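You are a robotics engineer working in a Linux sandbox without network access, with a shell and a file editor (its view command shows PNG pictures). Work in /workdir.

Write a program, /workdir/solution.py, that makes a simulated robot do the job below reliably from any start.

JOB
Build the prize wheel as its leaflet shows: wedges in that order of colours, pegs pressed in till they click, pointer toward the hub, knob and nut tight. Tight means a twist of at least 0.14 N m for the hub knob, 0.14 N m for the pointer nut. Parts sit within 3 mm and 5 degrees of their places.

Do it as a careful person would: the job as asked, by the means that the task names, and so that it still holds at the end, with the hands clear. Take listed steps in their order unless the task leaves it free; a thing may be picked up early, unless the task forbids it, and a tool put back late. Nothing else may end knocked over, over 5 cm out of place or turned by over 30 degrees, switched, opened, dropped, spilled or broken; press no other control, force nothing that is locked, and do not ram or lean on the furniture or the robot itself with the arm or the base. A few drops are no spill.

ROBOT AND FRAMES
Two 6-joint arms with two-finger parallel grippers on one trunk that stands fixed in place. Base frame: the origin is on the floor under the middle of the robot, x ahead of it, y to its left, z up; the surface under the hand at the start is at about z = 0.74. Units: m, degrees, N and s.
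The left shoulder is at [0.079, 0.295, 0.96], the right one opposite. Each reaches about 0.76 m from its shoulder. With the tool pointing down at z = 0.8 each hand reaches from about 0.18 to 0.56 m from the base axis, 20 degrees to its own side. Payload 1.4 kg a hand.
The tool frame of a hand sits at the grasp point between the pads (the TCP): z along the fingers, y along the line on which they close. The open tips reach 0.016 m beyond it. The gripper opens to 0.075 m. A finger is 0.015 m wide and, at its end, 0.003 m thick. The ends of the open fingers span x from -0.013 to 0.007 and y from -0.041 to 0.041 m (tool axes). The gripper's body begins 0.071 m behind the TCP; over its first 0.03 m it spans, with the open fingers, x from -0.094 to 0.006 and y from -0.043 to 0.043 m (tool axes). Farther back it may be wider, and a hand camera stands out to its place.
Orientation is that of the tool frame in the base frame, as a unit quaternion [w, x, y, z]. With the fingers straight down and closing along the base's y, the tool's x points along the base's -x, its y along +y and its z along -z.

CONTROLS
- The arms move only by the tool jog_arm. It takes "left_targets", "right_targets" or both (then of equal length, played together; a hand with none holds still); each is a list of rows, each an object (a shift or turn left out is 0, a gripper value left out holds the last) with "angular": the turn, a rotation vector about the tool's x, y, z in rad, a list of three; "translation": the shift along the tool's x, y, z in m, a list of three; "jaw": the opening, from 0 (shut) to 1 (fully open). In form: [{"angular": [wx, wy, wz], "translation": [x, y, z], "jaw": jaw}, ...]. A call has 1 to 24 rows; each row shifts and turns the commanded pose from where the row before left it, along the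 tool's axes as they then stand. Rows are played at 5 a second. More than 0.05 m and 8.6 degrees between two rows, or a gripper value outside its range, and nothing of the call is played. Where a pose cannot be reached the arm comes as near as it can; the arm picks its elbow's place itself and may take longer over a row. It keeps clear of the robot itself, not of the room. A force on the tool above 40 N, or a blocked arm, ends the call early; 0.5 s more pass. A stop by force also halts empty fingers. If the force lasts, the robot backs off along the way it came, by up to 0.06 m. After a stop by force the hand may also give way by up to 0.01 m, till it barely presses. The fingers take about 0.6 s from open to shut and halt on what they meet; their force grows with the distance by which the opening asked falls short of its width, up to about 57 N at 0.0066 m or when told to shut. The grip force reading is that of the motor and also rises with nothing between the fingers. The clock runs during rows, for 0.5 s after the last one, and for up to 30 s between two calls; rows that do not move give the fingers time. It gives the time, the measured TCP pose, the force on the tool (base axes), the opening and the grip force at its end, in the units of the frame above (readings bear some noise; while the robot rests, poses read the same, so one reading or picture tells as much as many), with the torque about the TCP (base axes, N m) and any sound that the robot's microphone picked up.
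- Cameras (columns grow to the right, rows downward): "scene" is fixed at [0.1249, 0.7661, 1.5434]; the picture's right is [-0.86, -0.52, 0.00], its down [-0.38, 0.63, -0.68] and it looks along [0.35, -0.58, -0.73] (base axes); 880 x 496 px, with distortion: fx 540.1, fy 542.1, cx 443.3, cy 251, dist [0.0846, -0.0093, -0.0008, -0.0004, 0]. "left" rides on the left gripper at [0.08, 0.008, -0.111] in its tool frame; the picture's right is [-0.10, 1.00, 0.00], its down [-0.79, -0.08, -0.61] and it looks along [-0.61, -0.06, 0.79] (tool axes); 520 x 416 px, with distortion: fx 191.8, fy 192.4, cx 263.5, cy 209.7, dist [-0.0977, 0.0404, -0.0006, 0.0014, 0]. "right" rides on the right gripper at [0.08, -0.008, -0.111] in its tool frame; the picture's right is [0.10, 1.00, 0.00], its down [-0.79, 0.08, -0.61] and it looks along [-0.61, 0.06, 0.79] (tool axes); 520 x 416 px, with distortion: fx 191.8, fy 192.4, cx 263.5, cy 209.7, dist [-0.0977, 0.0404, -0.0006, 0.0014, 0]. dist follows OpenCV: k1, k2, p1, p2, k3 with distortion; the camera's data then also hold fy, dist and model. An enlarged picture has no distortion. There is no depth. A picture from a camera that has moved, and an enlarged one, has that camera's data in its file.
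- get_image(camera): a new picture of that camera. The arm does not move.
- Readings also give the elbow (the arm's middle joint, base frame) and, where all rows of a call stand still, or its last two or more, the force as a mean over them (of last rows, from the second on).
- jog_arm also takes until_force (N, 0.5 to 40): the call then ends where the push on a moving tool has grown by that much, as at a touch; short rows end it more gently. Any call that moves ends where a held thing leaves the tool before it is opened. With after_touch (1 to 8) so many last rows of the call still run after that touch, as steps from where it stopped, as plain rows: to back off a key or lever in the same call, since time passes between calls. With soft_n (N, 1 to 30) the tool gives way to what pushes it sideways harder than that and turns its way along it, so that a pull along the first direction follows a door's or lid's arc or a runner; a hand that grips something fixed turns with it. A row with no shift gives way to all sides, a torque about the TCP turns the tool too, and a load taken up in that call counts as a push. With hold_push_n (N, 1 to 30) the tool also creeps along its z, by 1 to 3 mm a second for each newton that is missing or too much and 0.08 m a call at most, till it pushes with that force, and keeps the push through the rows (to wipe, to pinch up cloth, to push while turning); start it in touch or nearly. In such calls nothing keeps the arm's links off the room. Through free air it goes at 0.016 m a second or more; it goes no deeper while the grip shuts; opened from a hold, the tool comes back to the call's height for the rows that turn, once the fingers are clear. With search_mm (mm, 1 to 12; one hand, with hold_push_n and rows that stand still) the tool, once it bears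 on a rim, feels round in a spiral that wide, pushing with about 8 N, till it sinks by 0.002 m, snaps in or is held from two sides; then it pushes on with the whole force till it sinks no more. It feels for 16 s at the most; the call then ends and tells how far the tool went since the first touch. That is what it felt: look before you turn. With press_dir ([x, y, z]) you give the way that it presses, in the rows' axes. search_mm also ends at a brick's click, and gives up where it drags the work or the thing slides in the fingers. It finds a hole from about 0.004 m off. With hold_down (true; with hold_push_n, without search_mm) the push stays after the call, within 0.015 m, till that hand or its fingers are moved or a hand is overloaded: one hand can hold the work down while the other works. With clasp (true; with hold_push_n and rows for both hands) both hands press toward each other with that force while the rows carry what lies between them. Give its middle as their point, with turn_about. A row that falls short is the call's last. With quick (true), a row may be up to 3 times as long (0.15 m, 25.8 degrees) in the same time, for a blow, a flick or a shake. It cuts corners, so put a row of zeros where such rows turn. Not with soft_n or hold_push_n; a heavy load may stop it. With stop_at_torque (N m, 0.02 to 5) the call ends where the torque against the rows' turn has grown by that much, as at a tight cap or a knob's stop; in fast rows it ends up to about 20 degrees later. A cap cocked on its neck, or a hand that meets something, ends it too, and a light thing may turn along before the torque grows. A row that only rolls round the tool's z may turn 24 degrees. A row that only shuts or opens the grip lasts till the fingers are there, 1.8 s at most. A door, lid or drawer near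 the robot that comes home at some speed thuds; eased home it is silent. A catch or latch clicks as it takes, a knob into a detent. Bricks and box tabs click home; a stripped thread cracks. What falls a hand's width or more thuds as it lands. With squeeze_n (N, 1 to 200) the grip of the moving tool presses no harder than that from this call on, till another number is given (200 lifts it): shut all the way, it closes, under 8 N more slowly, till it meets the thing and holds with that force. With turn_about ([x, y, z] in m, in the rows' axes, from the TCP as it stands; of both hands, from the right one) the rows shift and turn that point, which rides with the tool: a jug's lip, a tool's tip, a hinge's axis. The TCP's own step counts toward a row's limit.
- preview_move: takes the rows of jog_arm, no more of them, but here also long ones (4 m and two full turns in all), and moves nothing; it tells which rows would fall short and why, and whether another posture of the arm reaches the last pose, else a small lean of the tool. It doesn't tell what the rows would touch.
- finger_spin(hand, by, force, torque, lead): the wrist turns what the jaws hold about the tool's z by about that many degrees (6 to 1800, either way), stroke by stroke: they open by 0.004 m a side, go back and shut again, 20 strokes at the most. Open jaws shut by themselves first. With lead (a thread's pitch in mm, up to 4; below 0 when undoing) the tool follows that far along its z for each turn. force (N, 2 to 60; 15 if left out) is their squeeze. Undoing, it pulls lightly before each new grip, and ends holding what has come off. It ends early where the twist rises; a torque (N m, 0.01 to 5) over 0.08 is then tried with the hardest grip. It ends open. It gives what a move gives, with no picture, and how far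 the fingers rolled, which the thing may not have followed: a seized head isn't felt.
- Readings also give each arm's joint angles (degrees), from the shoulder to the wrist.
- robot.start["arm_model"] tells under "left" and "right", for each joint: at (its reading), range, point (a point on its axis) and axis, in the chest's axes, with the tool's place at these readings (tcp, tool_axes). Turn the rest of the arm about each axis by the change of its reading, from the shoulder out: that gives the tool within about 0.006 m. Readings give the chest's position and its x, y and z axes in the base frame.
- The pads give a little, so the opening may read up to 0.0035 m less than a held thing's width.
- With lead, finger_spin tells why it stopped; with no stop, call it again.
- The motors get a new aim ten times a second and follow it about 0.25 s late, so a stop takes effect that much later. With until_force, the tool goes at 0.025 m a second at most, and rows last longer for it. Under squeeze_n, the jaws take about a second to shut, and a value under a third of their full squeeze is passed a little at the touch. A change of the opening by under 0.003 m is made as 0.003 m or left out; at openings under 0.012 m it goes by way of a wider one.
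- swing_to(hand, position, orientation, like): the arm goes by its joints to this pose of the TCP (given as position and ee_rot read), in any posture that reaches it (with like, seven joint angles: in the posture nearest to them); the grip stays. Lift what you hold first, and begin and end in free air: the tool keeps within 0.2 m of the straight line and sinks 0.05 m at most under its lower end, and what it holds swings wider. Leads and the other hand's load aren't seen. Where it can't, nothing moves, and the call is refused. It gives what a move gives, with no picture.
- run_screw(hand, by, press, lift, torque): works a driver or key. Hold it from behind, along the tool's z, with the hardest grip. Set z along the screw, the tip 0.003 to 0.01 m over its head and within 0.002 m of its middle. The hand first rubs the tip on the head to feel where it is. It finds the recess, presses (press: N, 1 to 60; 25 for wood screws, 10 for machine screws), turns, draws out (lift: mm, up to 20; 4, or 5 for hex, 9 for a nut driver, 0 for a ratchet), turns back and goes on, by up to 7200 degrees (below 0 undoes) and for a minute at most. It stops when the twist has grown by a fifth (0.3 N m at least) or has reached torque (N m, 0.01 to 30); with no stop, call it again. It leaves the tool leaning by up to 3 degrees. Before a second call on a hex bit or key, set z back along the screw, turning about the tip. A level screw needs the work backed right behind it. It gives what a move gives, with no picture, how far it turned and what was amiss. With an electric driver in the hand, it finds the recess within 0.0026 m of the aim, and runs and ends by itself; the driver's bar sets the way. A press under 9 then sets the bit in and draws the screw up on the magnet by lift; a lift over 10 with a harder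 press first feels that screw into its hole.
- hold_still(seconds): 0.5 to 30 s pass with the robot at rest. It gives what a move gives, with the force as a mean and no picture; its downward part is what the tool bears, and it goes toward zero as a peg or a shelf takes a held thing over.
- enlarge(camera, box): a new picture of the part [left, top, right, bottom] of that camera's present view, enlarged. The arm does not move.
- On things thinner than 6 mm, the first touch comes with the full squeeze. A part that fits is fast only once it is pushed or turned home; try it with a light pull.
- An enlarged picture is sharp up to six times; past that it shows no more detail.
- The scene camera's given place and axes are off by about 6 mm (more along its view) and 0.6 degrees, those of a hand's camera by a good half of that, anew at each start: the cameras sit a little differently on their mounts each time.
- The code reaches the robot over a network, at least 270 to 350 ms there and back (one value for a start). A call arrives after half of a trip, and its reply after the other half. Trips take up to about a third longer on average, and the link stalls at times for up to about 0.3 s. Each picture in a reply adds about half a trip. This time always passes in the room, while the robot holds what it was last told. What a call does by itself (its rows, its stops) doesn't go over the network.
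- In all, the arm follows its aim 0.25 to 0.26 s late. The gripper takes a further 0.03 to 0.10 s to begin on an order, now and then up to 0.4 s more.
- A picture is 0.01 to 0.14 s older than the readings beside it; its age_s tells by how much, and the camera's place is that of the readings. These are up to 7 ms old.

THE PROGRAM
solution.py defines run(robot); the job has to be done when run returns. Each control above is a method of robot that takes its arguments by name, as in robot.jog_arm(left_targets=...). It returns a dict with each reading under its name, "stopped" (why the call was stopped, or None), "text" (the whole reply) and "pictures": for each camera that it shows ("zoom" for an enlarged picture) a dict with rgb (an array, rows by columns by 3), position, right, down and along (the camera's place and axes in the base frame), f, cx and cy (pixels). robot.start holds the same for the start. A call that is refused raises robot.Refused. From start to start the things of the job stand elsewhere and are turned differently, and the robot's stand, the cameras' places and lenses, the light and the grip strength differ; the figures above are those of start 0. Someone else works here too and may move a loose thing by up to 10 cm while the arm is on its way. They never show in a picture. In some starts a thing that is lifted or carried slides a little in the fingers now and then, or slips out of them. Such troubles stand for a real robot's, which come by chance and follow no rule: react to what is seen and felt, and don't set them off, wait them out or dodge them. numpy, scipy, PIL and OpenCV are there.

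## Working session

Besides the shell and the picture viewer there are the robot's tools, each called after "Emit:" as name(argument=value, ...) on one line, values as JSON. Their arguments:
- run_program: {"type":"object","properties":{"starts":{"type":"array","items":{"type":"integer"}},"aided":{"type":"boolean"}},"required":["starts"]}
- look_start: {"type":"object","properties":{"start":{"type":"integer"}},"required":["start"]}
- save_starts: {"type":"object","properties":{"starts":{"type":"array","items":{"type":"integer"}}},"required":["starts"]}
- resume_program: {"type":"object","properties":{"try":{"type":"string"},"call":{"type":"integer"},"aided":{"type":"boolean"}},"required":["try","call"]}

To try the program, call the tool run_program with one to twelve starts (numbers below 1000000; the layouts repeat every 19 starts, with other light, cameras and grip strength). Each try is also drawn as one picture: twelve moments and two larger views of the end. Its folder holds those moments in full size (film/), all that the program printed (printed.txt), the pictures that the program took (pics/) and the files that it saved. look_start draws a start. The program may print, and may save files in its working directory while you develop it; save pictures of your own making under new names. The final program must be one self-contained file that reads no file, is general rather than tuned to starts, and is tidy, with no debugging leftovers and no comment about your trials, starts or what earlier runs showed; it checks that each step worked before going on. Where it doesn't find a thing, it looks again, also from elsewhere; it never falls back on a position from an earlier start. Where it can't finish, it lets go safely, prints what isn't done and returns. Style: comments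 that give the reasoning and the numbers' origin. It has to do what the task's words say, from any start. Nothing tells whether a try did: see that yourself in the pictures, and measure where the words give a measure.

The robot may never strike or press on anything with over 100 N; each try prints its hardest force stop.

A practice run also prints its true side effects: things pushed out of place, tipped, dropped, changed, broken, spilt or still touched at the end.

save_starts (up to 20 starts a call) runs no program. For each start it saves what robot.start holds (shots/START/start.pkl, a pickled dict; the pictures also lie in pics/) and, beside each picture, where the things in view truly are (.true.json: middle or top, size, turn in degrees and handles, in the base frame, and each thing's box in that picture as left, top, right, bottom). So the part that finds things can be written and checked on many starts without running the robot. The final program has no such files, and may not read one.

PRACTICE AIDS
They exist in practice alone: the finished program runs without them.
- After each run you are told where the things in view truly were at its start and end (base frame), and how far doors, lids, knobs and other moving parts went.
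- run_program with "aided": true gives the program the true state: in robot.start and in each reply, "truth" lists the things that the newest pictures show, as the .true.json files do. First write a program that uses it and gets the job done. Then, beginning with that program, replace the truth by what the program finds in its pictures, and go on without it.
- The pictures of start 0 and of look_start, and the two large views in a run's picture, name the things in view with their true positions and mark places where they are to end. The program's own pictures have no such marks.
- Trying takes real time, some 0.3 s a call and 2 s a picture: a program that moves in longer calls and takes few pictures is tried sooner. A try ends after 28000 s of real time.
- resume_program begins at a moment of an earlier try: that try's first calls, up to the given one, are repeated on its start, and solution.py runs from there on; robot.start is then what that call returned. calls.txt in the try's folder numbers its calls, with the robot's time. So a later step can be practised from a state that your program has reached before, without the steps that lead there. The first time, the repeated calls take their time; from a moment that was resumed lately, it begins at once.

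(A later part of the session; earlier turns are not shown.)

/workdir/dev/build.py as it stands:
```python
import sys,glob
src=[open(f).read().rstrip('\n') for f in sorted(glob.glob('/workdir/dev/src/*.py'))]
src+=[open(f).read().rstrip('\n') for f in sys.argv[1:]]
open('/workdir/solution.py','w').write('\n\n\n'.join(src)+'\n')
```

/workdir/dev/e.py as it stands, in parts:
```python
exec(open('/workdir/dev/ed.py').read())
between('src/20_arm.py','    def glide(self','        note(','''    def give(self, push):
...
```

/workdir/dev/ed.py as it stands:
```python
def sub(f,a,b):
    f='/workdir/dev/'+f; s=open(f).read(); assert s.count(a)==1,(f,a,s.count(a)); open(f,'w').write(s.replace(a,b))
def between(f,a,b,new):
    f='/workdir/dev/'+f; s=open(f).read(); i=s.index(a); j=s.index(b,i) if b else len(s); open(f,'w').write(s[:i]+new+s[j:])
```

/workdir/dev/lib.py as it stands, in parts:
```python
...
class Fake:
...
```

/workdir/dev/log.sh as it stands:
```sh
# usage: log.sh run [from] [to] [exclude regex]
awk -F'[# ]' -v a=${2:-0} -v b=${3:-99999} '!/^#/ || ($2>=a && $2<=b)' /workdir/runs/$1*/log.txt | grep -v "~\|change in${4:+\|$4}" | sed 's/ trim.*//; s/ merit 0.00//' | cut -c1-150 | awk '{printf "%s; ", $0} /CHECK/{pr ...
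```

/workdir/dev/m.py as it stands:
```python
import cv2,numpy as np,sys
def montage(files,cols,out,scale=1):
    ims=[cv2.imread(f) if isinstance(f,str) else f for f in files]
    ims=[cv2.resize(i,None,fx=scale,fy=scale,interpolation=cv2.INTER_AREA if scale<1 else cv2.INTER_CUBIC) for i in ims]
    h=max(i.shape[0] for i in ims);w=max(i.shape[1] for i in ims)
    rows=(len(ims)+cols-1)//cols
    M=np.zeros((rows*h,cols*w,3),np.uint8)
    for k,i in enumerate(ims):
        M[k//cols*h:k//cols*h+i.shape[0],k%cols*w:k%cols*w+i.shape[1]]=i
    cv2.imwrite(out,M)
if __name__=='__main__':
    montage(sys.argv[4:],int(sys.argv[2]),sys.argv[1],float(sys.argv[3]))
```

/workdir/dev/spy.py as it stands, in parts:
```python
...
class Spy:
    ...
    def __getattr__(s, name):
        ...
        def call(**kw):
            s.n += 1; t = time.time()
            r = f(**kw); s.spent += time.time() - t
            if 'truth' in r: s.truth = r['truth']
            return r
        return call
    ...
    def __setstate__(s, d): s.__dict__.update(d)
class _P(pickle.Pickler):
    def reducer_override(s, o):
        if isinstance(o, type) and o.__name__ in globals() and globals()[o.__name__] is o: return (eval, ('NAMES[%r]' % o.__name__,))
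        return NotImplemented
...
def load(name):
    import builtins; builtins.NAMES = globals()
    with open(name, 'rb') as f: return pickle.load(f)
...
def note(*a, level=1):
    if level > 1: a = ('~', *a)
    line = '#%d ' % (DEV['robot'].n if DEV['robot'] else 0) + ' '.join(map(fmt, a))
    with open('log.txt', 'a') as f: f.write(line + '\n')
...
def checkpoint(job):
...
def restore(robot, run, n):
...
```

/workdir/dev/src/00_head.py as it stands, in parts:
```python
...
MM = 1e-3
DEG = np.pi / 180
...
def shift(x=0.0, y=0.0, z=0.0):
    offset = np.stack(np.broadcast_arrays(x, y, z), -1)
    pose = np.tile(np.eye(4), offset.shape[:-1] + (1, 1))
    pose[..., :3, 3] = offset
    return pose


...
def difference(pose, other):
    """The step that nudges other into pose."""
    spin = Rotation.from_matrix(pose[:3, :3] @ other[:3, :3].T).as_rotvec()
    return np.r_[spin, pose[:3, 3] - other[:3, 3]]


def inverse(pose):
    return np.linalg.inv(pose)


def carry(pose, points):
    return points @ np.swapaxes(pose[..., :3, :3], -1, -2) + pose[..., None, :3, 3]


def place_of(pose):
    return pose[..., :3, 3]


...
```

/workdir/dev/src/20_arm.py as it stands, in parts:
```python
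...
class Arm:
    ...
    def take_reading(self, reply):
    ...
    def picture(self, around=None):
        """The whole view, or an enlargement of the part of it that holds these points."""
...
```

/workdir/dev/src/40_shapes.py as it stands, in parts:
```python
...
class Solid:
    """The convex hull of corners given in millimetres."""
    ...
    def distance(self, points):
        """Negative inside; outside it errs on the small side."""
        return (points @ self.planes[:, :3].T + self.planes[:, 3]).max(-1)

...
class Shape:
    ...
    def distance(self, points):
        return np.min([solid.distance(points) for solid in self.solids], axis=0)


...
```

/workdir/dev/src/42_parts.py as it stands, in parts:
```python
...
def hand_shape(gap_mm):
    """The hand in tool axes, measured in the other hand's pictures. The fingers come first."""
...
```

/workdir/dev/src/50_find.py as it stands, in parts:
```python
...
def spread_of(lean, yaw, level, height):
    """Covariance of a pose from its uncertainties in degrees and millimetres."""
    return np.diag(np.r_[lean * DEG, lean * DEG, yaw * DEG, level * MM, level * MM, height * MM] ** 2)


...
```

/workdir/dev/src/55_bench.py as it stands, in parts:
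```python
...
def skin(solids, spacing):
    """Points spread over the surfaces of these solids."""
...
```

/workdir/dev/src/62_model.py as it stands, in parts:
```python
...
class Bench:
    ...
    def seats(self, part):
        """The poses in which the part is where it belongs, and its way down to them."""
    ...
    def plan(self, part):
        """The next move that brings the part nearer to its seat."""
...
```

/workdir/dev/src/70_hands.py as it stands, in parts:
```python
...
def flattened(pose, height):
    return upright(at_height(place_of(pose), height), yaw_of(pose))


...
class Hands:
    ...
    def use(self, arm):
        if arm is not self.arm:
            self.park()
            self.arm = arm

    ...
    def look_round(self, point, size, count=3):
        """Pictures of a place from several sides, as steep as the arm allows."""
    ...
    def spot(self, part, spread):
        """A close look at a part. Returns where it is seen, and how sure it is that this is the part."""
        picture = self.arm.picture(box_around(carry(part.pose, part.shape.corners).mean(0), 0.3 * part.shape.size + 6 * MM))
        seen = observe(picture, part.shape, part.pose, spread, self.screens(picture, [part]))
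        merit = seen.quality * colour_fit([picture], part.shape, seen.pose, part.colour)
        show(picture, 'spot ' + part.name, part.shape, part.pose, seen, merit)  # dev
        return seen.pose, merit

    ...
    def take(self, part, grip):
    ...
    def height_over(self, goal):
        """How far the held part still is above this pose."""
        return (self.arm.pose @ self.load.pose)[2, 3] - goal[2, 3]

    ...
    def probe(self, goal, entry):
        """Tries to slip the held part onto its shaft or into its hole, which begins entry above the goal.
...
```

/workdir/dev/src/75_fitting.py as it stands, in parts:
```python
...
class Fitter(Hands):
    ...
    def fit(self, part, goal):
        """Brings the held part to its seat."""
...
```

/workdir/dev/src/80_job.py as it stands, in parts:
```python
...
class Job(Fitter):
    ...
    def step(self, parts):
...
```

View /workdir/dev/a.png

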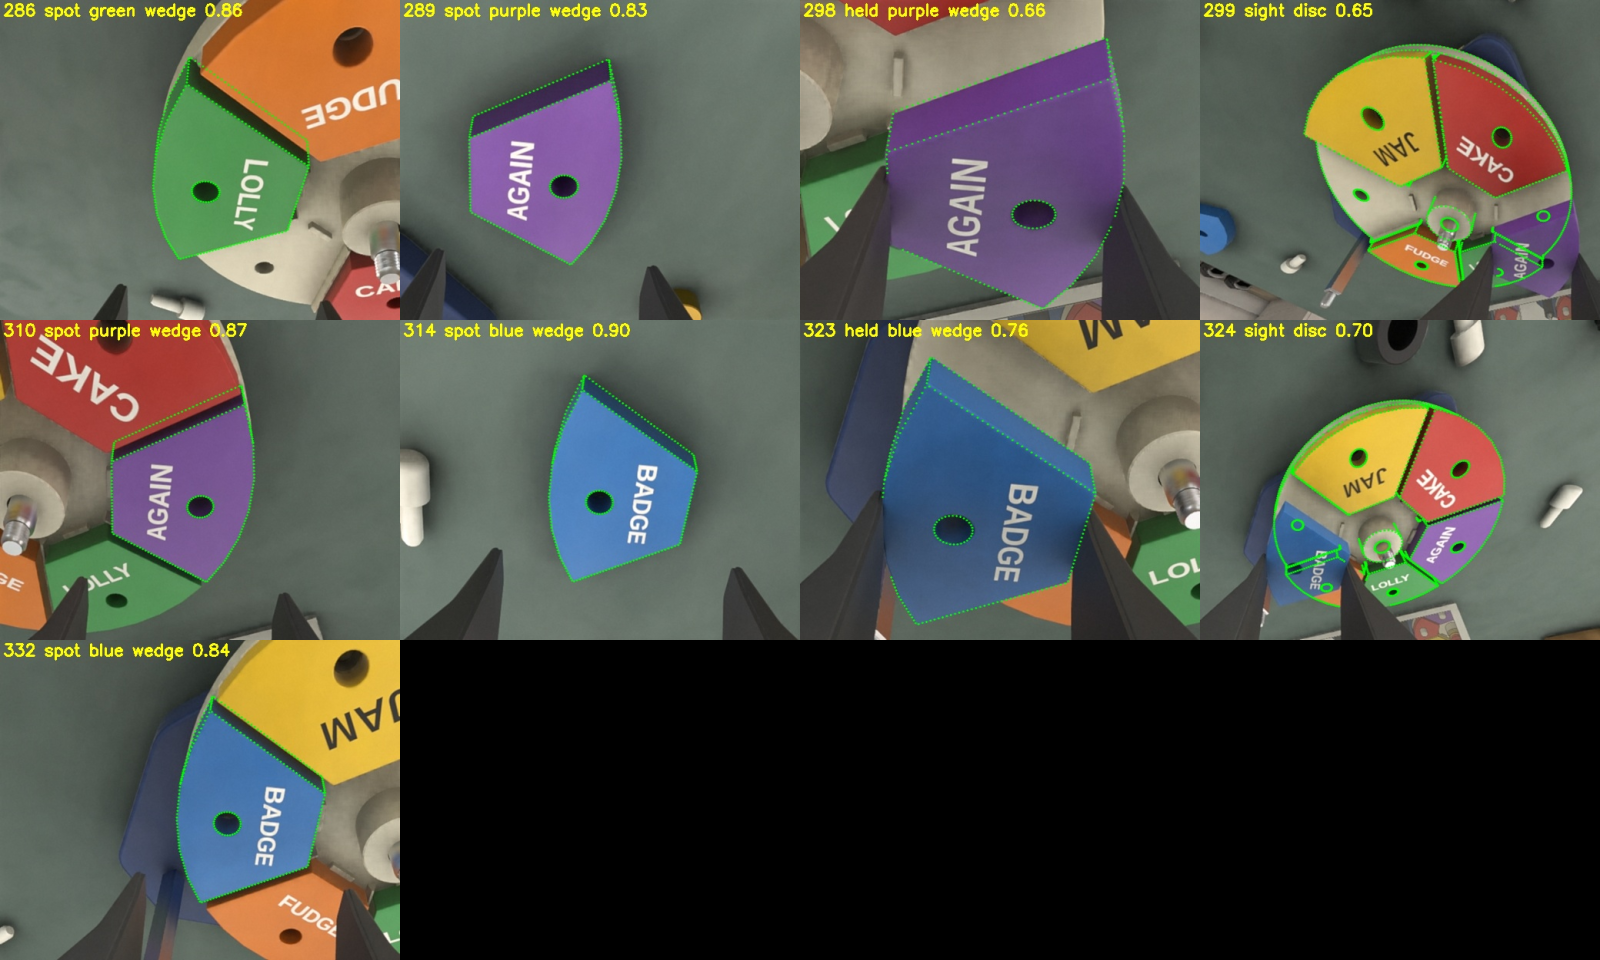

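```bash
cd /workdir; cat > dev/t5.py <<'EOF'
exec(open('dev/lib.py').read())
job=restore(Fake({}).__class__({}) if 0 else type('R',(),dict(start={},Refused=None))(), '023_start1', 332);B=job.bench;P=B.parts
P['peg 1'].pose=None
leg=B.plan(P['peg 3']);hold=P['peg 3'].rest.grips[leg.grip]
for z in (16,12):
  T=shift(z=z*MM)@leg.goal@hold
  print('tool',place_of(T)/MM,T[:3,2],'hole',place_of(leg.goal)/MM)
  for gap in (12,32):
    H=hand_shape(gap)
    for name in ('purple wedge','green wedge','red wedge','disc'):
        w=P[name];pts=carry(w.pose,skin(w.shape.solids,2*MM));loc=carry(inverse(T),pts)
        d=[s.distance(loc).min()/MM for s in H.solids]
        hull=[Solid(np.vstack([H.solids[k].corners for k in ks]+[H.solids[6].corners[H.solids[6].corners[:,1]*s>0]])/MM).distance(loc) for ks,s in (((0,2,4),1),((1,3,5),-1))]
        print(z,gap,name,np.round(d,0),'hull',[round(h.min()/MM,1) for h in hull],loc[np.argmin(np.min(hull,0))]/MM)
EOF
python dev/t5.py; ls runs/026_start1/film; sed -n 360,368p runs/026_start1/calls.txt | cut -c1-150
```

```text
tool [455.616 -30.116  87.025] [-0.361 -0.65  -0.668] hole [450.076 -40.127  36.016]
16 12 purple wedge [21. 15. 21. 15. 32. 29. 42. 40. 42. 56. 84.] hull [np.float64(20.8), np.float64(12.6)] [-44.535 -27.681  -4.594]
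16 12 green wedge [78. 65. 78. 69. 78. 72. 78. 63. 59. 65. 93.] hull [np.float64(77.5), np.float64(65.0)] [-12.852 -72.012  30.594]
16 12 red wedge [15. 15. 15. 15. 37. 37. 49. 49. 51. 65. 93.] hull [np.float64(13.5), np.float64(13.2)] [-39.654 -12.172   0.827]
16 12 disc [22. 22. 22. 22. 38. 36. 49. 48. 50. 64. 92.] hull [np.float64(20.2), np.float64(20.2)] [-44.78  -13.791   5.596]
16 32 purple wedge [31. 15. 31. 15. 35. 28. 43. 40. 42. 56. 84.] hull [np.float64(30.8), np.float64(12.4)] [-46.27  -37.738  -6.521]
16 32 green wedge [88. 55. 88. 60. 88. 64. 88. 57. 53. 65. 93.] hull [np.float64(87.5), np.float64(55.4)] [-12.852 -72.012  30.594]
16 32 red wedge [15. 15. 17. 15. 37. 37. 49. 49. 51. 65. 93.] hull [np.float64(14.1), np.float64(13.2)] [-39.654 -12.172   0.827]
16 32 disc [27. 22. 27. 22. 41. 36. 50. 48. 50. 64. 92.] hull [np.float64(25.3), np.float64(20.2)] [-44.78  -13.791   5.596]
tool [455.616 -30.116  83.025] [-0.361 -0.65  -0.668] hole [450.076 -40.127  36.016]
12 12 purple wedge [21. 11. 21. 11. 30. 26. 40. 37. 39. 53. 81.] hull [np.float64(20.8), np.float64(8.8)] [-40.246 -23.255  -5.808]
12 12 green wedge [78. 65. 78. 68. 78. 71. 78. 62. 58. 62. 90.] hull [np.float64(77.5), np.float64(64.2)] [ -9.877 -72.015  27.92 ]
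12 12 red wedge [11. 11. 12. 11. 34. 34. 46. 46. 48. 62. 90.] hull [np.float64(9.7), np.float64(9.2)] [-36.679 -12.176  -1.846]
12 12 disc [19. 18. 19. 18. 36. 34. 46. 45. 47. 61. 89.] hull [np.float64(19.3), np.float64(16.2)] [-41.804 -13.794   2.922]
12 32 purple wedge [31. 11. 31. 11. 33. 26. 42. 37. 39. 53. 81.] hull [np.float64(30.8), np.float64(8.5)] [-42.664 -34.084  -8.494]
12 32 green wedge [88. 55. 88. 59. 88. 63. 88. 56. 52. 62. 90.] hull [np.float64(87.5), np.float64(54.6)] [ -9.877 -72.015  27.92 ]
12 32 red wedge [11. 11. 16. 11. 34. 34. 46. 46. 48. 62. 90.] hull [np.float64(10.4), np.float64(9.2)] [-36.679 -12.176  -1.846]
12 32 disc [23. 18. 23. 18. 38. 33. 48. 45. 47. 61. 89.] hull [np.float64(21.5), np.float64(16.2)] [-41.804 -13.794   2.922]
00_711s.png
01_750s.png
02_750s.png
03_790s.png
04_832s.png
05_876s.png
06_876s.png
07_924s.png
08_973s.png
09_1026s.png
10_1026s.png
11_1057s.png
360 788.0 s enlarge
361 790.4 s jog_arm
362 793.6 s jog_arm
363 796.8 s jog_arm
364 799.0 s jog_arm
365 800.5 s jog_arm
366 801.5 s jog_arm
367 804.1 s jog_arm
368 804.4 s enlarge
```

```bash
cd /workdir; ls runs/026_start1/pics | tail -50 | tr '\n' ' '; python - <<'EOF'
import cv2,glob,numpy as np
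F=sorted(glob.glob('/workdir/runs/026_start1/film/0[23]*.png'))
I=[cv2.imread(f) for f in F];print([i.shape for i in I])
cv2.imwrite('/workdir/dev/a.png',I[1])
EOF
```

```text
404_zoom.json 404_zoom.png 414_zoom.json 414_zoom.png 415_zoom.json 415_zoom.png 424_zoom.json 424_zoom.png 429_zoom.json 429_zoom.png 430_zoom.json 430_zoom.png 443_zoom.json 443_zoom.png 444_zoom.json 444_zoom.png 448_zoom.json 448_zoom.png 462_zoom.json 462_zoom.png 463_zoom.json 463_zoom.png 470_zoom.json 470_zoom.png 473_zoom.json 473_zoom.png 474_zoom.json 474_zoom.png 486_zoom.json 486_zoom.png 487_zoom.json 487_zoom.png 492_zoom.json 492_zoom.png 499_zoom.json 499_zoom.png 500_zoom.json 500_zoom.png 514_zoom.json 514_zoom.png 515_zoom.json 515_zoom.png 524_zoom.json 524_zoom.png 525_zoom.json 525_zoom.png 535_zoom.json 535_zoom.png 536_zoom.json 536_zoom.png [(400, 640, 3), (400, 640, 3)]
```

```bash
cd /workdir; ls runs/026_start1/pics/*zoom.png | tail -32 | head -9| tr '\n' ' '; python - <<'EOF'
import cv2,glob,numpy as np
F=sorted(glob.glob('/workdir/runs/026_start1/pics/*zoom.png'))
k=[i for i,f in enumerate(F) if '/404_' in f][0]
I=[cv2.imread(f) for f in F[k:k+5]]
a=cv2.resize(I[2][200:350,150:400],None,fx=4,fy=4,interpolation=cv2.INTER_CUBIC)
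b=cv2.resize(I[3][217:417,0:333],(1000,600),interpolation=cv2.INTER_CUBIC)
cv2.imwrite('/workdir/dev/a.png',np.hstack([a[:,:800],b[:,:600]]))
EOF
```

```text
runs/026_start1/pics/386_zoom.png runs/026_start1/pics/389_zoom.png runs/026_start1/pics/392_zoom.png runs/026_start1/pics/395_zoom.png runs/026_start1/pics/398_zoom.png runs/026_start1/pics/404_zoom.png runs/026_start1/pics/414_zoom.png runs/026_start1/pics/415_zoom.png runs/026_start1/pics/424_zoom.png 
```

View /workdir/dev/a.png

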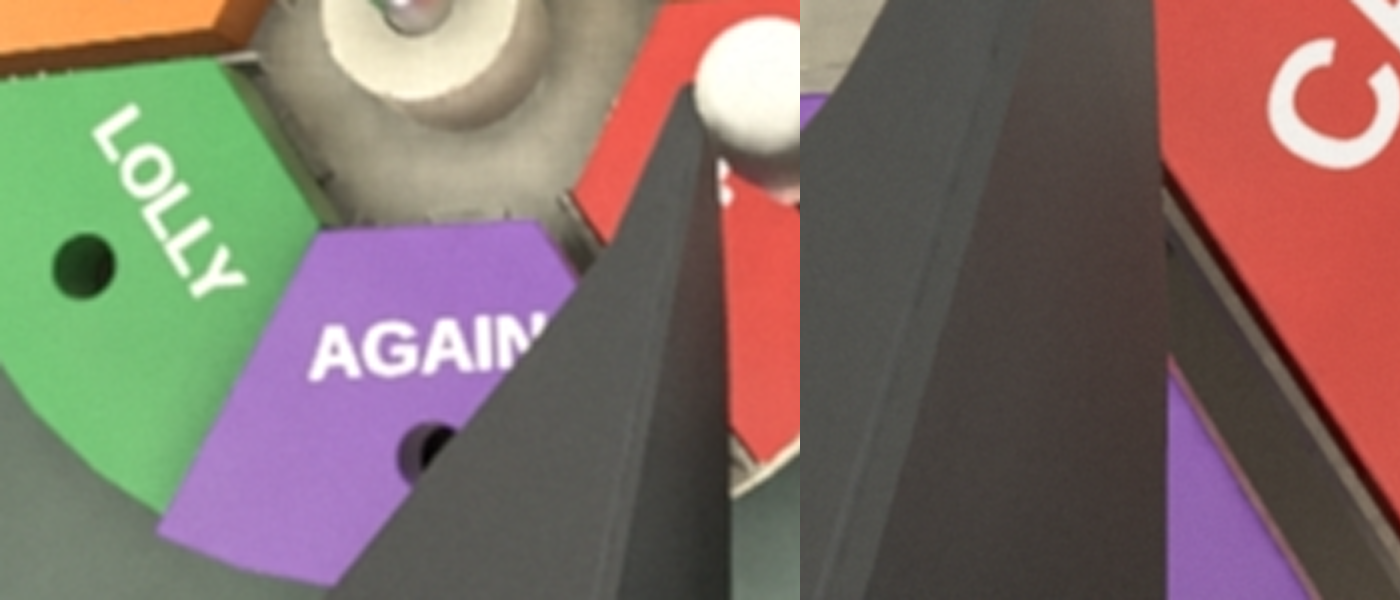

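```bash
cd /workdir; python - <<'EOF'
import cv2,glob,numpy as np
F=sorted(glob.glob('/workdir/runs/026_start1/pics/*zoom.png'))
k=[i for i,f in enumerate(F) if '/404_' in f][0]
I=[cv2.imread(f) for f in F[k-8:k]]
for f,i in zip(F[k-8:k],I): cv2.putText(i,f[-12:-9],(5,25),0,.8,(0,255,255),2)
I=[cv2.resize(i,(400,320),interpolation=cv2.INTER_AREA) for i in I]
cv2.imwrite('/workdir/dev/a.png',np.vstack([np.hstack(I[:4]),np.hstack(I[4:])]))
EOF
grep "travel\|SEARCH\|PLAN" runs/026_start1/log.txt | head -12; cat > dev/x6.py <<'EOF'
def main(robot): pass
EOF
python dev/build.py dev/spy.py dev/x6.py
```

```text
#332 PLAN peg 1 right cost 2.26 final True tilt 27.87
#332 ~ travel right ease 2 floor 0.16
#335 ~ travel right ease 2 floor 0.04
#338 ~ travel right ease 2 floor 0.04
#341 ~ travel right ease 2 floor 0.04
#344 SEARCH peg 1 [564.2 -343.5 8.0]
#344 PLAN peg 3 left cost 2.36 final True tilt 41.89
#344 ~ travel right ease 2 floor 0.04
#346 ~ travel left ease 2 floor 0.04
#355 ~ travel left ease 2 floor 0.14
#368 ~ travel left ease 2 floor 0.04
#370 ~ travel right ease 2 floor 0.04Traceback (most recent call last):
  File "<stdin>", line 7, in <module>
    return _nx.concatenate(arrs, 1, dtype=dtype, casting=casting)
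           ~~~~~~~~~~~~~~~^^^^^^^^^^^^^^^^^^^^^^^^^^^^^^^^^^^^^^^
ValueError: need at least one array to concatenate
```

View /workdir/dev/a.png

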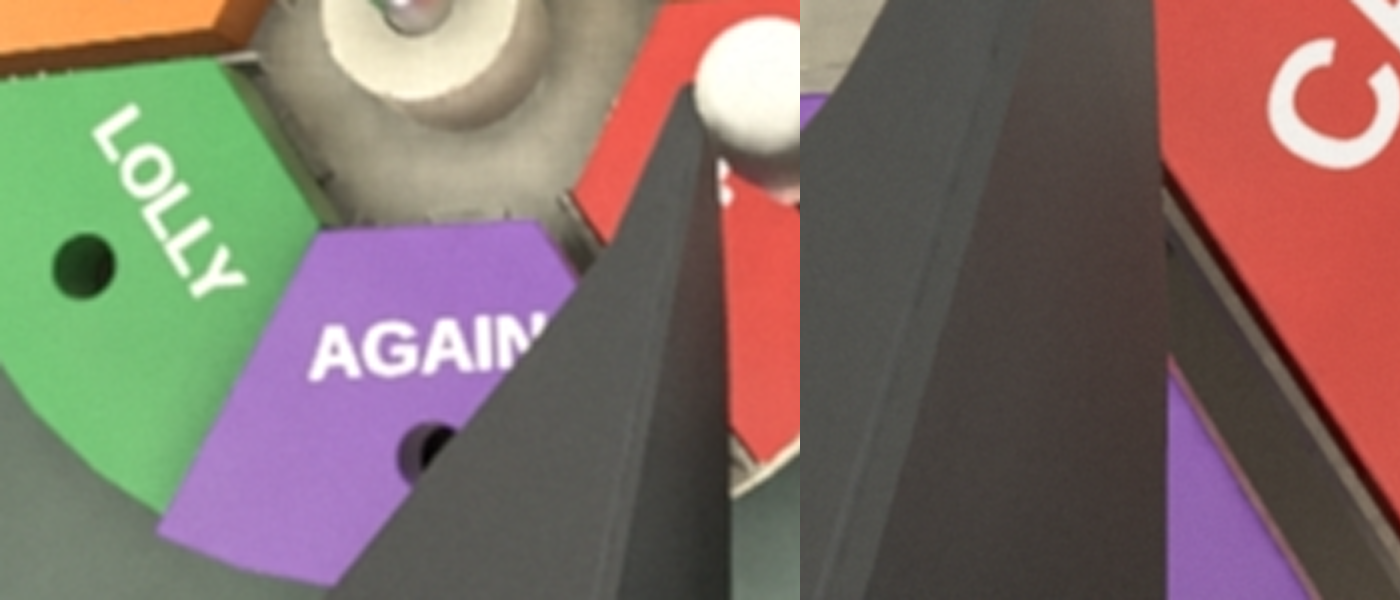

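Emit:
resume_program(try="023_start1", call=332)

```text
start 1: the program ran to its end; ended at 712 s after 0 calls; force stops 0; side effects: none; picture: runs/027_start1/film.png
truly, at the start (base frame, m): wheel stand middle [0.54, -0.081, 0.79], turned -90.0 degrees; thrust bearing middle [0.303, 0.042, 0.746], turned 5.0 degrees; wheel disc middle [0.596, 0.203, 0.756], turned 154.0 degrees; prize wedge middle [0.563, -0.271, 0.746], turned 106.0 degrees; prize wedge middle [0.349, -0.373, 0.746], turned 12.0 degrees; prize wedge middle [0.439, -0.36, 0.746], turned 18.0 degrees; prize wedge middle [0.34, -0.266, 0.746], turned -167.0 degrees; prize wedge middle [0.536, -0.399, 0.746], turned -113.0 degrees; prize wedge middle [0.429, -0.255, 0.746], turned -175.0 degrees; hub collar middle [0.355, -0.189, 0.745], turned 147.0 degrees; pointer post middle [0.388, -0.066, 0.77], turned 37.0 degrees; pointer middle [0.429, 0.139, 0.745], turned -164.0 degrees; wheel peg middle [0.327, -0.04, 0.747], turned 144.0 degrees; wheel peg middle [0.557, 0.063, 0.747], turned 164.0 degrees; wheel peg middle [0.414, 0.249, 0.747], turned 85.0 degrees; wheel peg middle [0.4, -0.167, 0.747], turned 159.0 degrees
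truly, at the end (base frame, m): wheel stand middle [0.493, -0.119, 0.79], turned -86.0 degrees; wheel disc middle [0.492, -0.092, 0.789], turned 123.0 degrees; prize wedge middle [0.462, -0.046, 0.791], turned 123.0 degrees; prize wedge middle [0.437, -0.095, 0.791], turned -177.0 degrees; prize wedge middle [0.467, -0.141, 0.793], turned -119.0 degrees; prize wedge middle [0.521, -0.139, 0.791], turned -57.0 degrees; prize wedge middle [0.547, -0.09, 0.791], turned 2.0 degrees; prize wedge middle [0.52, -0.044, 0.794], turned 61.0 degrees; hub collar middle [0.355, -0.189, 0.745], turned 147.0 degrees; pointer post middle [0.388, -0.066, 0.77], turned 37.0 degrees; pointer middle [0.429, 0.139, 0.745], turned -164.0 degrees; wheel peg middle [0.327, -0.04, 0.747], turned 144.0 degrees; wheel peg middle [0.557, 0.063, 0.747], turned 164.0 degrees; wheel peg middle [0.414, 0.249, 0.747], turned 85.0 degrees; wheel peg middle [0.509, -0.328, 0.747], turned 7.0 degrees; wheel peg middle [0.37, 0.315, 0.747], turned 160.0 degrees
```

```bash
cd /workdir; python - <<'EOF'
import json
t=json.load(open('shots/1/pics/000_scene.true.json'));print(t.keys())
for o in t['things'][:16:3]: print(o)
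EOF
```

```text
dict_keys(['time_s', 'things'])
{'name': 'wheel stand', 'centre': [0.54, -0.081, 0.79], 'size': [0.192, 0.124, 0.1], 'yaw': -90.0, 'tilt': 0, 'foot_top_z': [0.74, 0.84], 'box': [424, 224, 534, 307]}
{'name': 'prize wedge', 'centre': [0.563, -0.271, 0.746], 'size': [0.05, 0.077, 0.012], 'yaw': 106.0, 'tilt': 0, 'foot_top_z': [0.74, 0.752], 'box': [547, 311, 598, 342]}
{'name': 'prize wedge', 'centre': [0.34, -0.266, 0.746], 'size': [0.05, 0.077, 0.012], 'yaw': -167.0, 'tilt': 0, 'foot_top_z': [0.74, 0.752], 'box': [389, 352, 444, 392]}
{'name': 'hub collar', 'centre': [0.355, -0.189, 0.745], 'size': [0.024, 0.024, 0.01], 'yaw': 147.0, 'tilt': 0, 'foot_top_z': [0.74, 0.75], 'box': [393, 330, 412, 346]}
{'name': 'wheel peg', 'centre': [0.327, -0.04, 0.747], 'size': [0.014, 0.014, 0.037], 'yaw': 144.0, 'tilt': 91, 'foot_top_z': [0.739, 0.755], 'box': [334, 289, 348, 306]}
{'name': 'wheel peg', 'centre': [0.4, -0.167, 0.747], 'size': [0.014, 0.014, 0.037], 'yaw': 159.0, 'tilt': 91, 'foot_top_z': [0.739, 0.755], 'box': [420, 311, 432, 330]}
```

```bash
cd /workdir; cat > /tmp/e3.py <<'EOF'
exec(open('/workdir/dev/ed.py').read())
sub('spy.py', """            if 'truth' in r: s.truth = r['truth']
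""", """            if 'truth' in r: s.truth = r['truth']; log_truth(r['truth'])
""")
sub('spy.py', "class _P(", """SEEN = []
def log_truth(t):
    t = t['things'] if isinstance(t, dict) else t; out = []; first = not SEEN
    for o in t:
        v = np.r_[np.array(o['centre']) * 1000 - [0, 0, 740], o.get('yaw', 0), o.get('tilt', 0)]; name = o['name'].split()[-1]
        if name in ('bearing', 'collar', 'post') or (name == 'peg' and v[4] < 20): v[3] = 0
        near = [k for k, (n, u) in enumerate(SEEN) if n == name and np.abs(u - v)[:3].max() < 8]
        if near and (np.abs(SEEN[near[-1]][1] - v) <= [2, 2, 1, 2, 1]).all(): continue
        for k in near[::-1]: SEEN.pop(k)
        SEEN.append((name, v)); out.append('%s(%d,%d,%d y%d t%d)' % (name, *np.rint(v)))
    if out: note('T', *out, level=1 + first)
class _P(""")
EOF
python /tmp/e3.py; cat > dev/x6.py <<'EOF'
def main(robot):
    job = restore(robot, '023_start1', 286); P = job.bench.parts; B = job.bench
    for p in P.values(): p.fast = False
    job.step([P['purple wedge']]); job.step([P['blue wedge']])
    job.look_round(place_of(B.stand.pose), .1, 2)
EOF
python dev/build.py dev/spy.py dev/x6.py
```

```text
(no output)
```

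Emit:
resume_program(try="023_start1", call=286, aided=true)

```text
start 1: the program ran to its end; ended at 740 s after 60 calls; force stops 0; side effects: none; picture: runs/028_start1/film.png
truly, at the start (base frame, m): wheel stand middle [0.54, -0.081, 0.79], turned -90.0 degrees; thrust bearing middle [0.303, 0.042, 0.746], turned 5.0 degrees; wheel disc middle [0.596, 0.203, 0.756], turned 154.0 degrees; prize wedge middle [0.563, -0.271, 0.746], turned 106.0 degrees; prize wedge middle [0.349, -0.373, 0.746], turned 12.0 degrees; prize wedge middle [0.439, -0.36, 0.746], turned 18.0 degrees; prize wedge middle [0.34, -0.266, 0.746], turned -167.0 degrees; prize wedge middle [0.536, -0.399, 0.746], turned -113.0 degrees; prize wedge middle [0.429, -0.255, 0.746], turned -175.0 degrees; hub collar middle [0.355, -0.189, 0.745], turned 147.0 degrees; pointer post middle [0.388, -0.066, 0.77], turned 37.0 degrees; pointer middle [0.429, 0.139, 0.745], turned -164.0 degrees; wheel peg middle [0.327, -0.04, 0.747], turned 144.0 degrees; wheel peg middle [0.557, 0.063, 0.747], turned 164.0 degrees; wheel peg middle [0.414, 0.249, 0.747], turned 85.0 degrees; wheel peg middle [0.4, -0.167, 0.747], turned 159.0 degrees
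truly, at the end (base frame, m): wheel stand middle [0.493, -0.119, 0.79], turned -86.0 degrees; thrust bearing middle [0.492, -0.093, 0.767], turned -52.0 degrees; wheel disc middle [0.492, -0.092, 0.789], turned 123.0 degrees; prize wedge middle [0.462, -0.046, 0.791], turned 124.0 degrees; prize wedge middle [0.437, -0.095, 0.791], turned -177.0 degrees; prize wedge middle [0.467, -0.141, 0.791], turned -117.0 degrees; prize wedge middle [0.522, -0.138, 0.791], turned -56.0 degrees; prize wedge middle [0.546, -0.089, 0.791], turned 3.0 degrees; prize wedge middle [0.517, -0.043, 0.791], turned 63.0 degrees; hub collar middle [0.355, -0.189, 0.745], turned 147.0 degrees; pointer post middle [0.388, -0.066, 0.77], turned 37.0 degrees; pointer middle [0.429, 0.139, 0.745], turned -164.0 degrees; wheel peg middle [0.327, -0.04, 0.747], turned 144.0 degrees; wheel peg middle [0.557, 0.063, 0.747], turned 164.0 degrees; wheel peg middle [0.414, 0.249, 0.747], turned 85.0 degrees; wheel peg middle [0.509, -0.328, 0.747], turned 7.0 degrees
```

```bash
cd /workdir; bash dev/log.sh 028 0 9999 "reach\|gap"; grep " T " runs/028*/log.txt | head -1 | cut -c1-600
```

```text
#286 PLAN purple wedge right cost 2.17 final True tilt 15.87; spot purple wedge q 0.82 merit 0.80 [0.2 0.4 -0.2] [-0.1 0.9 -0.1]; settle [-1.2 -0.3 -0.5]; T wedge(515,-50,82 y63 t2); T wedge(516,-49,80 y63 t2); T wedge(516,-45,88 y63 t2); held purple wedge q 0.66 [0.2 -0.3 -0.2] [-0.4 -1.1 -0.4]; sight disc q 0.72 [-0.2 -0.1 -0.2] [-0.4 0.7 -0.2]; T wedge(518,-42,68 y63 t0); T wedge(518,-41,64 y63 t1); settle [-0.3 -0.3 -2.0]; T wedge(520,-39,51 y63 t1); lower 14.02 -> 0.10 push 0.00 [2.1 1.3] 2.10; T wedge(517,-43,51 y63 t0); wedge in [7.1 -12.5 -3.6 0.7 -1.4 0.5]; spot purple wedge q 0.90 merit 0.85 [-0.3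 0.1 -0.1] [0.8 -0.6 -0.1]; CHECKPOINT; 
#305 PLAN blue wedge right cost 3.83 final False tilt 0.08; spot blue wedge q 0.94 merit 0.91 [0.0 -0.1 -0.1] [0.5 0.1 0.0]; settle [-1.3 0.3 -0.3]; T wedge(406,-320,24 y-59 t1); held blue wedge q 0.83 [-0.6 -0.2 -0.2] [-0.1 -1.5 -0.5]; T wedge(406,-320,11 y-60 t1); lower 18.01 -> 4.06 push 0.00 [-1.7 -0.3] 0.90; T wedge(408,-320,6 y-60 t0); lower 4.06 -> -1.16 push 0.00 [0.2 -0.5] 1.70; CHECKPOINT; 
#319 PLAN blue wedge right cost 1.10 final True tilt 15.82; spot blue wedge q 0.86 merit 0.83 [0.3 -0.0 0.0] [0.5 0.7 0.1]; settle [0.1 -0.1 0.6]; T wedge(470,-143,96 y-116 t1); T wedge(466,-142,88 y-117 t1); held blue wedge q 0.77 [0.3 0.4 0.2] [-0.2 -1.6 0.3]; sight disc q 0.72 [0.2 0.1 -0.4] [-0.3 -0.6 -0.3]; T wedge(466,-142,69 y-117 t1); settle [1.6 1.2 0.1]; T wedge(464,-144,67 y-117 t0); settle [-0.9 -0.9 -0.9]; T wedge(465,-144,69 y-117 t1); settle [-0.1 -0.5 0.8]; T wedge(465,-144,55 y-117 t1); lower 16.83 -> 2.68 push 0.00 [-0.5 -0.7] 0.80; T wedge(466,-144,52 y-117 t1); lower 2.68 -> -0.23 push 0.00 [1.0 -0.3] 2.10; T wedge(467,-141,52 y-118 t1); wedge in [-4.1 5.2 -4.3 0.3 0.2 0.3]; spot blue wedge q 0.86 merit 0.78 [-0.3 -0.2 -0.1] [0.9 0.1 -0.4]; CHECKPOINT; 
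#346 END; 
#287 ~ T stand(493,-119,50 y-86 t0) bearing(492,-93,27 y0 t0) disc(492,-92,49 y123 t0) wedge(462,-46,51 y124 t0) wedge(437,-95,51 y-177 t0) wedge(439,-360,6 y18 t0) wedge(521,-138,51 y-56 t0) wedge(546,-89,51 y3 t0) wedge(429,-255,6 y-175 t0) collar(355,-189,5 y0 t0) post(388,-66,30 y0 t0) pointer(429,139,5 y-164 t0) peg(327,-40,7 y144 t91) peg(557,63,7 y164 t90) peg(414,249,7 y85 t91) peg(509,-328,7 y7 t91)
```

```bash
cd /workdir; cat > dev/x6.py <<'EOF'
def spin(job, **kw):
    arm = job.arm; before = arm.pose
    r = arm.robot.finger_spin(hand=arm.side, **kw); arm.take_reading(r)
    note('SPIN', kw, difference(arm.pose, before)[:3] / DEG, difference(arm.pose, before)[3:] / MM, 'gap', arm.gap / MM, arm.moment * 100, r['t'], [l for l in r['text'].split('\n') if not l.startswith(('left', 'right', 'chest', 't:'))])
def main(robot):
    job = restore(robot, '028_start1', 346); P = job.bench.parts; B = job.bench
    job.step([P['collar']])
    knob = P['knob']
    job.step([knob])
    note('knob over seat', job.height_over(B.seats(knob)[0][0]) / MM)
    spin(job, by=360, force=15, torque=0.2, lead=1.5)
    job.arm.picture()
    spin(job, by=1800, force=15, torque=0.2, lead=1.5)
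    job.arm.picture()
    spin(job, by=1800, force=15, torque=0.2, lead=1.5)
    job.arm.picture()
EOF
python dev/build.py dev/spy.py dev/x6.py; grep -n "def step" -A22 dev/src/80_job.py | tail -9
```

```text
76-            try:
77-                self.take(part, leg.grip)
78-            except Trouble:
79-                self.search(part)
80-                continue
81-            self.fit(part, leg.goal) if leg.final else self.put_down(leg.goal)
82-            if part.fitted and part.shape is PEG:
83-                self.press(part)
84-            checkpoint(self)  # dev
```

Emit:
resume_program(try="028_start1", call=346, aided=true)

```text
start 1: the program ran to its end; ended at 740 s after 0 calls; force stops 0; side effects: none; picture: runs/029_start1/film.png
truly, at the start (base frame, m): wheel stand middle [0.54, -0.081, 0.79], turned -90.0 degrees; thrust bearing middle [0.303, 0.042, 0.746], turned 5.0 degrees; wheel disc middle [0.596, 0.203, 0.756], turned 154.0 degrees; prize wedge middle [0.563, -0.271, 0.746], turned 106.0 degrees; prize wedge middle [0.349, -0.373, 0.746], turned 12.0 degrees; prize wedge middle [0.439, -0.36, 0.746], turned 18.0 degrees; prize wedge middle [0.34, -0.266, 0.746], turned -167.0 degrees; prize wedge middle [0.536, -0.399, 0.746], turned -113.0 degrees; prize wedge middle [0.429, -0.255, 0.746], turned -175.0 degrees; hub collar middle [0.355, -0.189, 0.745], turned 147.0 degrees; pointer post middle [0.388, -0.066, 0.77], turned 37.0 degrees; pointer middle [0.429, 0.139, 0.745], turned -164.0 degrees; wheel peg middle [0.327, -0.04, 0.747], turned 144.0 degrees; wheel peg middle [0.557, 0.063, 0.747], turned 164.0 degrees; wheel peg middle [0.414, 0.249, 0.747], turned 85.0 degrees; wheel peg middle [0.4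, -0.167, 0.747], turned 159.0 degrees
truly, at the end (base frame, m): wheel stand middle [0.493, -0.119, 0.79], turned -86.0 degrees; wheel disc middle [0.492, -0.092, 0.789], turned 123.0 degrees; prize wedge middle [0.462, -0.046, 0.791], turned 124.0 degrees; prize wedge middle [0.437, -0.095, 0.791], turned -177.0 degrees; prize wedge middle [0.467, -0.141, 0.791], turned -117.0 degrees; prize wedge middle [0.522, -0.138, 0.791], turned -56.0 degrees; prize wedge middle [0.546, -0.089, 0.791], turned 3.0 degrees; prize wedge middle [0.517, -0.043, 0.791], turned 63.0 degrees; hub collar middle [0.355, -0.189, 0.745], turned 147.0 degrees; pointer post middle [0.388, -0.066, 0.77], turned 37.0 degrees; pointer middle [0.429, 0.139, 0.745], turned -164.0 degrees; wheel peg middle [0.327, -0.04, 0.747], turned 144.0 degrees; wheel peg middle [0.557, 0.063, 0.747], turned 164.0 degrees; wheel peg middle [0.414, 0.249, 0.747], turned 85.0 degrees; wheel peg middle [0.509, -0.328, 0.747], turned 7.0 degrees; wheel peg middle [0.37, 0.315, 0.747], turned 160.0 degrees
failed
```

```bash
cd /workdir; bash dev/log.sh 029 0 9999 "reach\|gap [0-9.]* of\|SPIN"; grep SPIN runs/029*/log.txt | cut -c1-700
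```

```text
#0 Traceback (most recent call last):;   File "solution.py", line 1951, in run;     try: main(robot);   File "solution.py", line 1961, in main;     job = restore(robot, '028_start1', 346); P = job.bench.parts; B = job.bench;   File "solution.py", line 1934, in restore;     s = load(f'/workdir/runs/{run}/ck/{n}.pkl'); robot = DEV['robot'] = Spy(robot, n);   File "solution.py", line 1900, in load;     with open(name, 'rb') as f: return pickle.load(f); FileNotFoundError: [Errno 2] No such file or directory: '/workdir/runs/028_start1/ck/346.pkl'; ; END; 
```

```bash
cd /workdir; ls runs/028_start1/ck; N=$(ls runs/028_start1/ck | sed 's/.pkl//' | sort -n | tail -1); sed -i "s/'028_start1', 346/'028_start1', $N/" dev/x6.py; python dev/build.py dev/spy.py dev/x6.py; grep restore dev/x6.py
```

```text
305.pkl
319.pkl
340.pkl
    job = restore(robot, '028_start1', 340); P = job.bench.parts; B = job.bench
```

Emit:
resume_program(try="028_start1", call=340, aided=true)

```text
start 1: the program ran to its end; ended at 917 s after 88 calls; force stops 0; side effects: pw knob is still touched; picture: runs/030_start1/film.png
truly, at the start (base frame, m): wheel stand middle [0.54, -0.081, 0.79], turned -90.0 degrees; thrust bearing middle [0.303, 0.042, 0.746], turned 5.0 degrees; wheel disc middle [0.596, 0.203, 0.756], turned 154.0 degrees; prize wedge middle [0.563, -0.271, 0.746], turned 106.0 degrees; prize wedge middle [0.349, -0.373, 0.746], turned 12.0 degrees; prize wedge middle [0.439, -0.36, 0.746], turned 18.0 degrees; prize wedge middle [0.34, -0.266, 0.746], turned -167.0 degrees; prize wedge middle [0.536, -0.399, 0.746], turned -113.0 degrees; prize wedge middle [0.429, -0.255, 0.746], turned -175.0 degrees; hub collar middle [0.355, -0.189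, 0.745], turned 147.0 degrees; pointer post middle [0.388, -0.066, 0.77], turned 37.0 degrees; pointer middle [0.429, 0.139, 0.745], turned -164.0 degrees; wheel peg middle [0.327, -0.04, 0.747], turned 144.0 degrees; wheel peg middle [0.557, 0.063, 0.747], turned 164.0 degrees; wheel peg middle [0.414, 0.249, 0.747], turned 85.0 degrees; wheel peg middle [0.4, -0.167, 0.747], turned 159.0 degrees
truly, at the end (base frame, m): wheel stand middle [0.492, -0.118, 0.79], turned -86.0 degrees; wheel disc middle [0.49, -0.092, 0.789], turned 123.0 degrees; prize wedge middle [0.46, -0.046, 0.791], turned 122.0 degrees; prize wedge middle [0.435, -0.095, 0.791], turned -177.0 degrees; prize wedge middle [0.465, -0.141, 0.791], turned -117.0 degrees; prize wedge middle [0.519, -0.139, 0.791], turned -58.0 degrees; prize wedge middle [0.545, -0.09, 0.791], turned 3.0 degrees; prize wedge middle [0.515, -0.044, 0.791], turned 62.0 degrees; hub collar middle [0.49, -0.091, 0.81], turned -84.0 degrees; pointer post middle [0.388, -0.066, 0.77], turned 37.0 degrees; pointer middle [0.429, 0.139, 0.745], turned -164.0 degrees; wheel peg middle [0.327, -0.04, 0.747], turned 144.0 degrees; wheel peg middle [0.557, 0.063, 0.747], turned 164.0 degrees; wheel peg middle [0.414, 0.249, 0.747], turned 85.0 degrees; wheel peg middle [0.509, -0.328, 0.747], turned 7.0 degrees; wheel peg middle [0.37, 0.315, 0.747], turned 160.0 degrees
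failed
```

```bash
cd /workdir; R=$(ls runs | tail -1); echo $R; bash dev/log.sh $R 0 9999 "reach\|gap [0-9.]* of\|SPIN"; grep SPIN runs/$R/log.txt | cut -c1-700
```

```text
030_start1
#340 PLAN collar right cost 0.06 final True tilt 7.75; T collar(412,-224,5 y0 t0); spot collar q 0.01 [-0.0 0.0 0.1] [3.3 4.6 0.3]; SEARCH collar [402.3 -224.2 -1.8]; PLAN collar right cost 2.29 final True tilt 0.20; spot collar q 0.69 merit 0.65 [-0.0 -0.3 1.6] [0.2 -0.2 -0.2]; settle [-0.0 0.1 -0.5]; T collar(496,-97,120 y0 t1); T collar(494,-93,115 y0 t2); held collar q 0.74 [-2.0 0.2 0.0] [1.2 -0.3 -0.4]; sight disc q 0.61 [-0.0 0.1 -0.2] [0.2 0.7 0.6]; T collar(490,-93,94 y0 t3); T collar(493,-93,98 y0 t3); settle [1.0 -0.0 0.9]; settle [0.4 -0.0 0.8]; T collar(490,-94,88 y0 t3); probe sunk 4.61 [-0.9 -0.7] [-8.6 -5.7 -0.1]; T collar(491,-93,72 y0 t3); lower 15.09 -> -0.73 push 0.00 [0.5 0.3] 1.00; T collar(491,-93,70 y0 t0); spot collar q 0.72 merit 0.62 [-1.9 -0.5 0.4] [-0.4 -0.4 -1.5]; CHECKPOINT; 
#372 PLAN knob right cost 0.83 final True tilt 0.11; spot knob q 0.85 merit 0.85 [0.2 0.1 -11.9] [1.1 0.6 -1.3]; settle [0.7 0.4 -1.2]; held knob q 0.82 [-0.1 -0.2 0.1] [1.3 0.5 -0.6]; sight disc q 0.62 [0.0 0.0 0.0] [-0.1 0.1 -0.0]; settle [-0.1 -2.3 -1.3]; settle [1.4 0.9 -0.1]; settle [0.8 0.2 2.2]; probe sunk 2.64 [0.7 0.6] [3.1 2.0 3.3]; probe sunk 3.18 [0.4 0.5] [-5.0 -1.7 1.3]; probe sunk 3.39 [0.7 0.7] [-4.2 -1.9 4.1]; held knob q 0.83 [-0.4 -0.3 0.2] [0.1 0.0 -0.0]; sight disc q 0.64 [0.0 -0.0 0.0] [-1.6 -0.4 -0.3]; settle [-0.2 -0.9 0.4]; settle [-0.3 0.2 -2.0]; probe sunk 1.65 [-0.5 0.1] [-3.0 -2.0 2.0]; probe sunk 2.01 [-0.5 0.1] [-3.1 -0.7 3.0]; probe sunk 2.39 [-0.3 0.2] [-2.7 -1.6 3.6]; held knob q 0.82 [0.0 0.0 0.1] [0.0 -0.0 0.0]; sight disc q 0.64 [0.0 -0.0 0.0] [-0.1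 -0.1 0.3]; settle [-0.5 -0.9 2.4]; settle [0.1 -0.1 0.2]; probe sunk 1.98 [-0.3 -0.2] [-5.1 -2.2 0.6]; probe sunk 2.16 [-0.1 -0.1] [-2.6 -0.9 3.2]; probe sunk 2.44 [-0.1 -0.2] [-3.0 -1.5 4.7]; held knob q 0.84 [0.0 0.0 0.0] [-0.0 -0.0 0.0]; sight disc q 0.63 [-0.0 0.0 -0.1] [-0.1 -0.0 -0.5]; settle [-1.3 -1.7 -5.9]; settle [0.3 0.8 1.1]; settle [0.6 0.5 3.3]; settle [1.7 0.7 2.4]; settle [1.6 0.3 0.1]; settle [0.7 0.2 2.0]; probe sunk 1.76 [-0.7 -0.5] [-2.2 -0.4 2.7]; probe sunk 2.16 [-0.6 -0.7] [-2.3 -1.6 2.7]; probe sunk 2.55 [-0.6 -0.7] [-5.0 -2.9 4.2]; Traceback (most recent call last):;   File "solution.py", line 1951, in run;     try: main(robot);   File "solution.py", line 1964, in main;     job.step([knob]);   File "solution.py", line 1858, in step;     self.fit(part, leg.goal) if leg.final else self.put_down(leg.goal);   File "solution.py", line 1738, in fit;     raise Trouble(f"the {part.name} does not go in"); <run_path>.Trouble: the knob does not go in; ; END; 
```

```bash
cd /workdir; cat > dev/x6.py <<'EOF'
def spin(job, **kw):
    arm = job.arm; before = arm.pose
    r = arm.robot.finger_spin(hand=arm.side, **kw); arm.take_reading(r)
    note('SPIN', kw, difference(arm.pose, before)[:3] / DEG, difference(arm.pose, before)[3:] / MM, 'gap', arm.gap / MM, arm.moment * 100, r['t'], [l for l in r['text'].split('\n') if not l.startswith(('left', 'right', 'chest', 't:'))])
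def main(robot):
    job = restore(robot, '030_start1', 372); P = job.bench.parts; B = job.bench
    knob = P['knob']
    job.slip_on = lambda goal, entry: job.probe(goal, entry) > 1 * MM
    leg = B.plan(knob); job.use(leg.arm); job.take(knob, leg.grip); job.fit(knob, leg.goal); del job.slip_on
    goal = B.seats(knob)[0][0]
    note('knob over seat', job.height_over(goal) / MM); checkpoint(job)
    for by in (360, 720, 1800, 1800):
        spin(job, by=by, force=15, torque=0.2, lead=1.5)
        knob.pose = flattened(job.arm.pose @ job.load.pose, (job.arm.pose @ job.load.pose)[2, 3])
        p, m = job.spot(knob, spread_of(2, 20, 1.5, 3)); note('seen over seat', (place_of(p) - place_of(goal)) / MM); knob.pose = None
EOF
python dev/build.py dev/spy.py dev/x6.py
```

```text
(no output)
```

Emit:
resume_program(try="030_start1", call=372, aided=true)

```text
start 1: the program ran to its end; ended at 903 s after 26 calls; force stops 0; side effects: none; picture: runs/031_start1/film.png
truly, at the start (base frame, m): wheel stand middle [0.54, -0.081, 0.79], turned -90.0 degrees; thrust bearing middle [0.303, 0.042, 0.746], turned 5.0 degrees; wheel disc middle [0.596, 0.203, 0.756], turned 154.0 degrees; prize wedge middle [0.563, -0.271, 0.746], turned 106.0 degrees; prize wedge middle [0.349, -0.373, 0.746], turned 12.0 degrees; prize wedge middle [0.439, -0.36, 0.746], turned 18.0 degrees; prize wedge middle [0.34, -0.266, 0.746], turned -167.0 degrees; prize wedge middle [0.536, -0.399, 0.746], turned -113.0 degrees; prize wedge middle [0.429, -0.255, 0.746], turned -175.0 degrees; hub collar middle [0.355, -0.189, 0.745], turned 147.0 degrees; pointer post middle [0.388, -0.066, 0.77], turned 37.0 degrees; pointer middle [0.429, 0.139, 0.745], turned -164.0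 degrees; wheel peg middle [0.327, -0.04, 0.747], turned 144.0 degrees; wheel peg middle [0.557, 0.063, 0.747], turned 164.0 degrees; wheel peg middle [0.414, 0.249, 0.747], turned 85.0 degrees; wheel peg middle [0.4, -0.167, 0.747], turned 159.0 degrees
truly, at the end (base frame, m): wheel stand middle [0.493, -0.118, 0.79], turned -86.0 degrees; wheel disc middle [0.491, -0.092, 0.789], turned 94.0 degrees; prize wedge middle [0.487, -0.037, 0.791], turned 94.0 degrees; prize wedge middle [0.442, -0.068, 0.791], turned 154.0 degrees; prize wedge middle [0.445, -0.123, 0.791], turned -146.0 degrees; prize wedge middle [0.494, -0.148, 0.791], turned -84.0 degrees; prize wedge middle [0.54, -0.116, 0.791], turned -26.0 degrees; prize wedge middle [0.536, -0.062, 0.791], turned 34.0 degrees; hub collar middle [0.491, -0.092, 0.81], turned -109.0 degrees; pointer post middle [0.388, -0.066, 0.77], turned 37.0 degrees; pointer middle [0.429, 0.139, 0.745], turned -164.0 degrees; wheel peg middle [0.327, -0.04, 0.747], turned 144.0 degrees; wheel peg middle [0.557, 0.063, 0.747], turned 164.0 degrees; wheel peg middle [0.414, 0.249, 0.747], turned 85.0 degrees; wheel peg middle [0.509, -0.328, 0.747], turned 7.0 degrees; wheel peg middle [0.37, 0.315, 0.747], turned 160.0 degrees
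```

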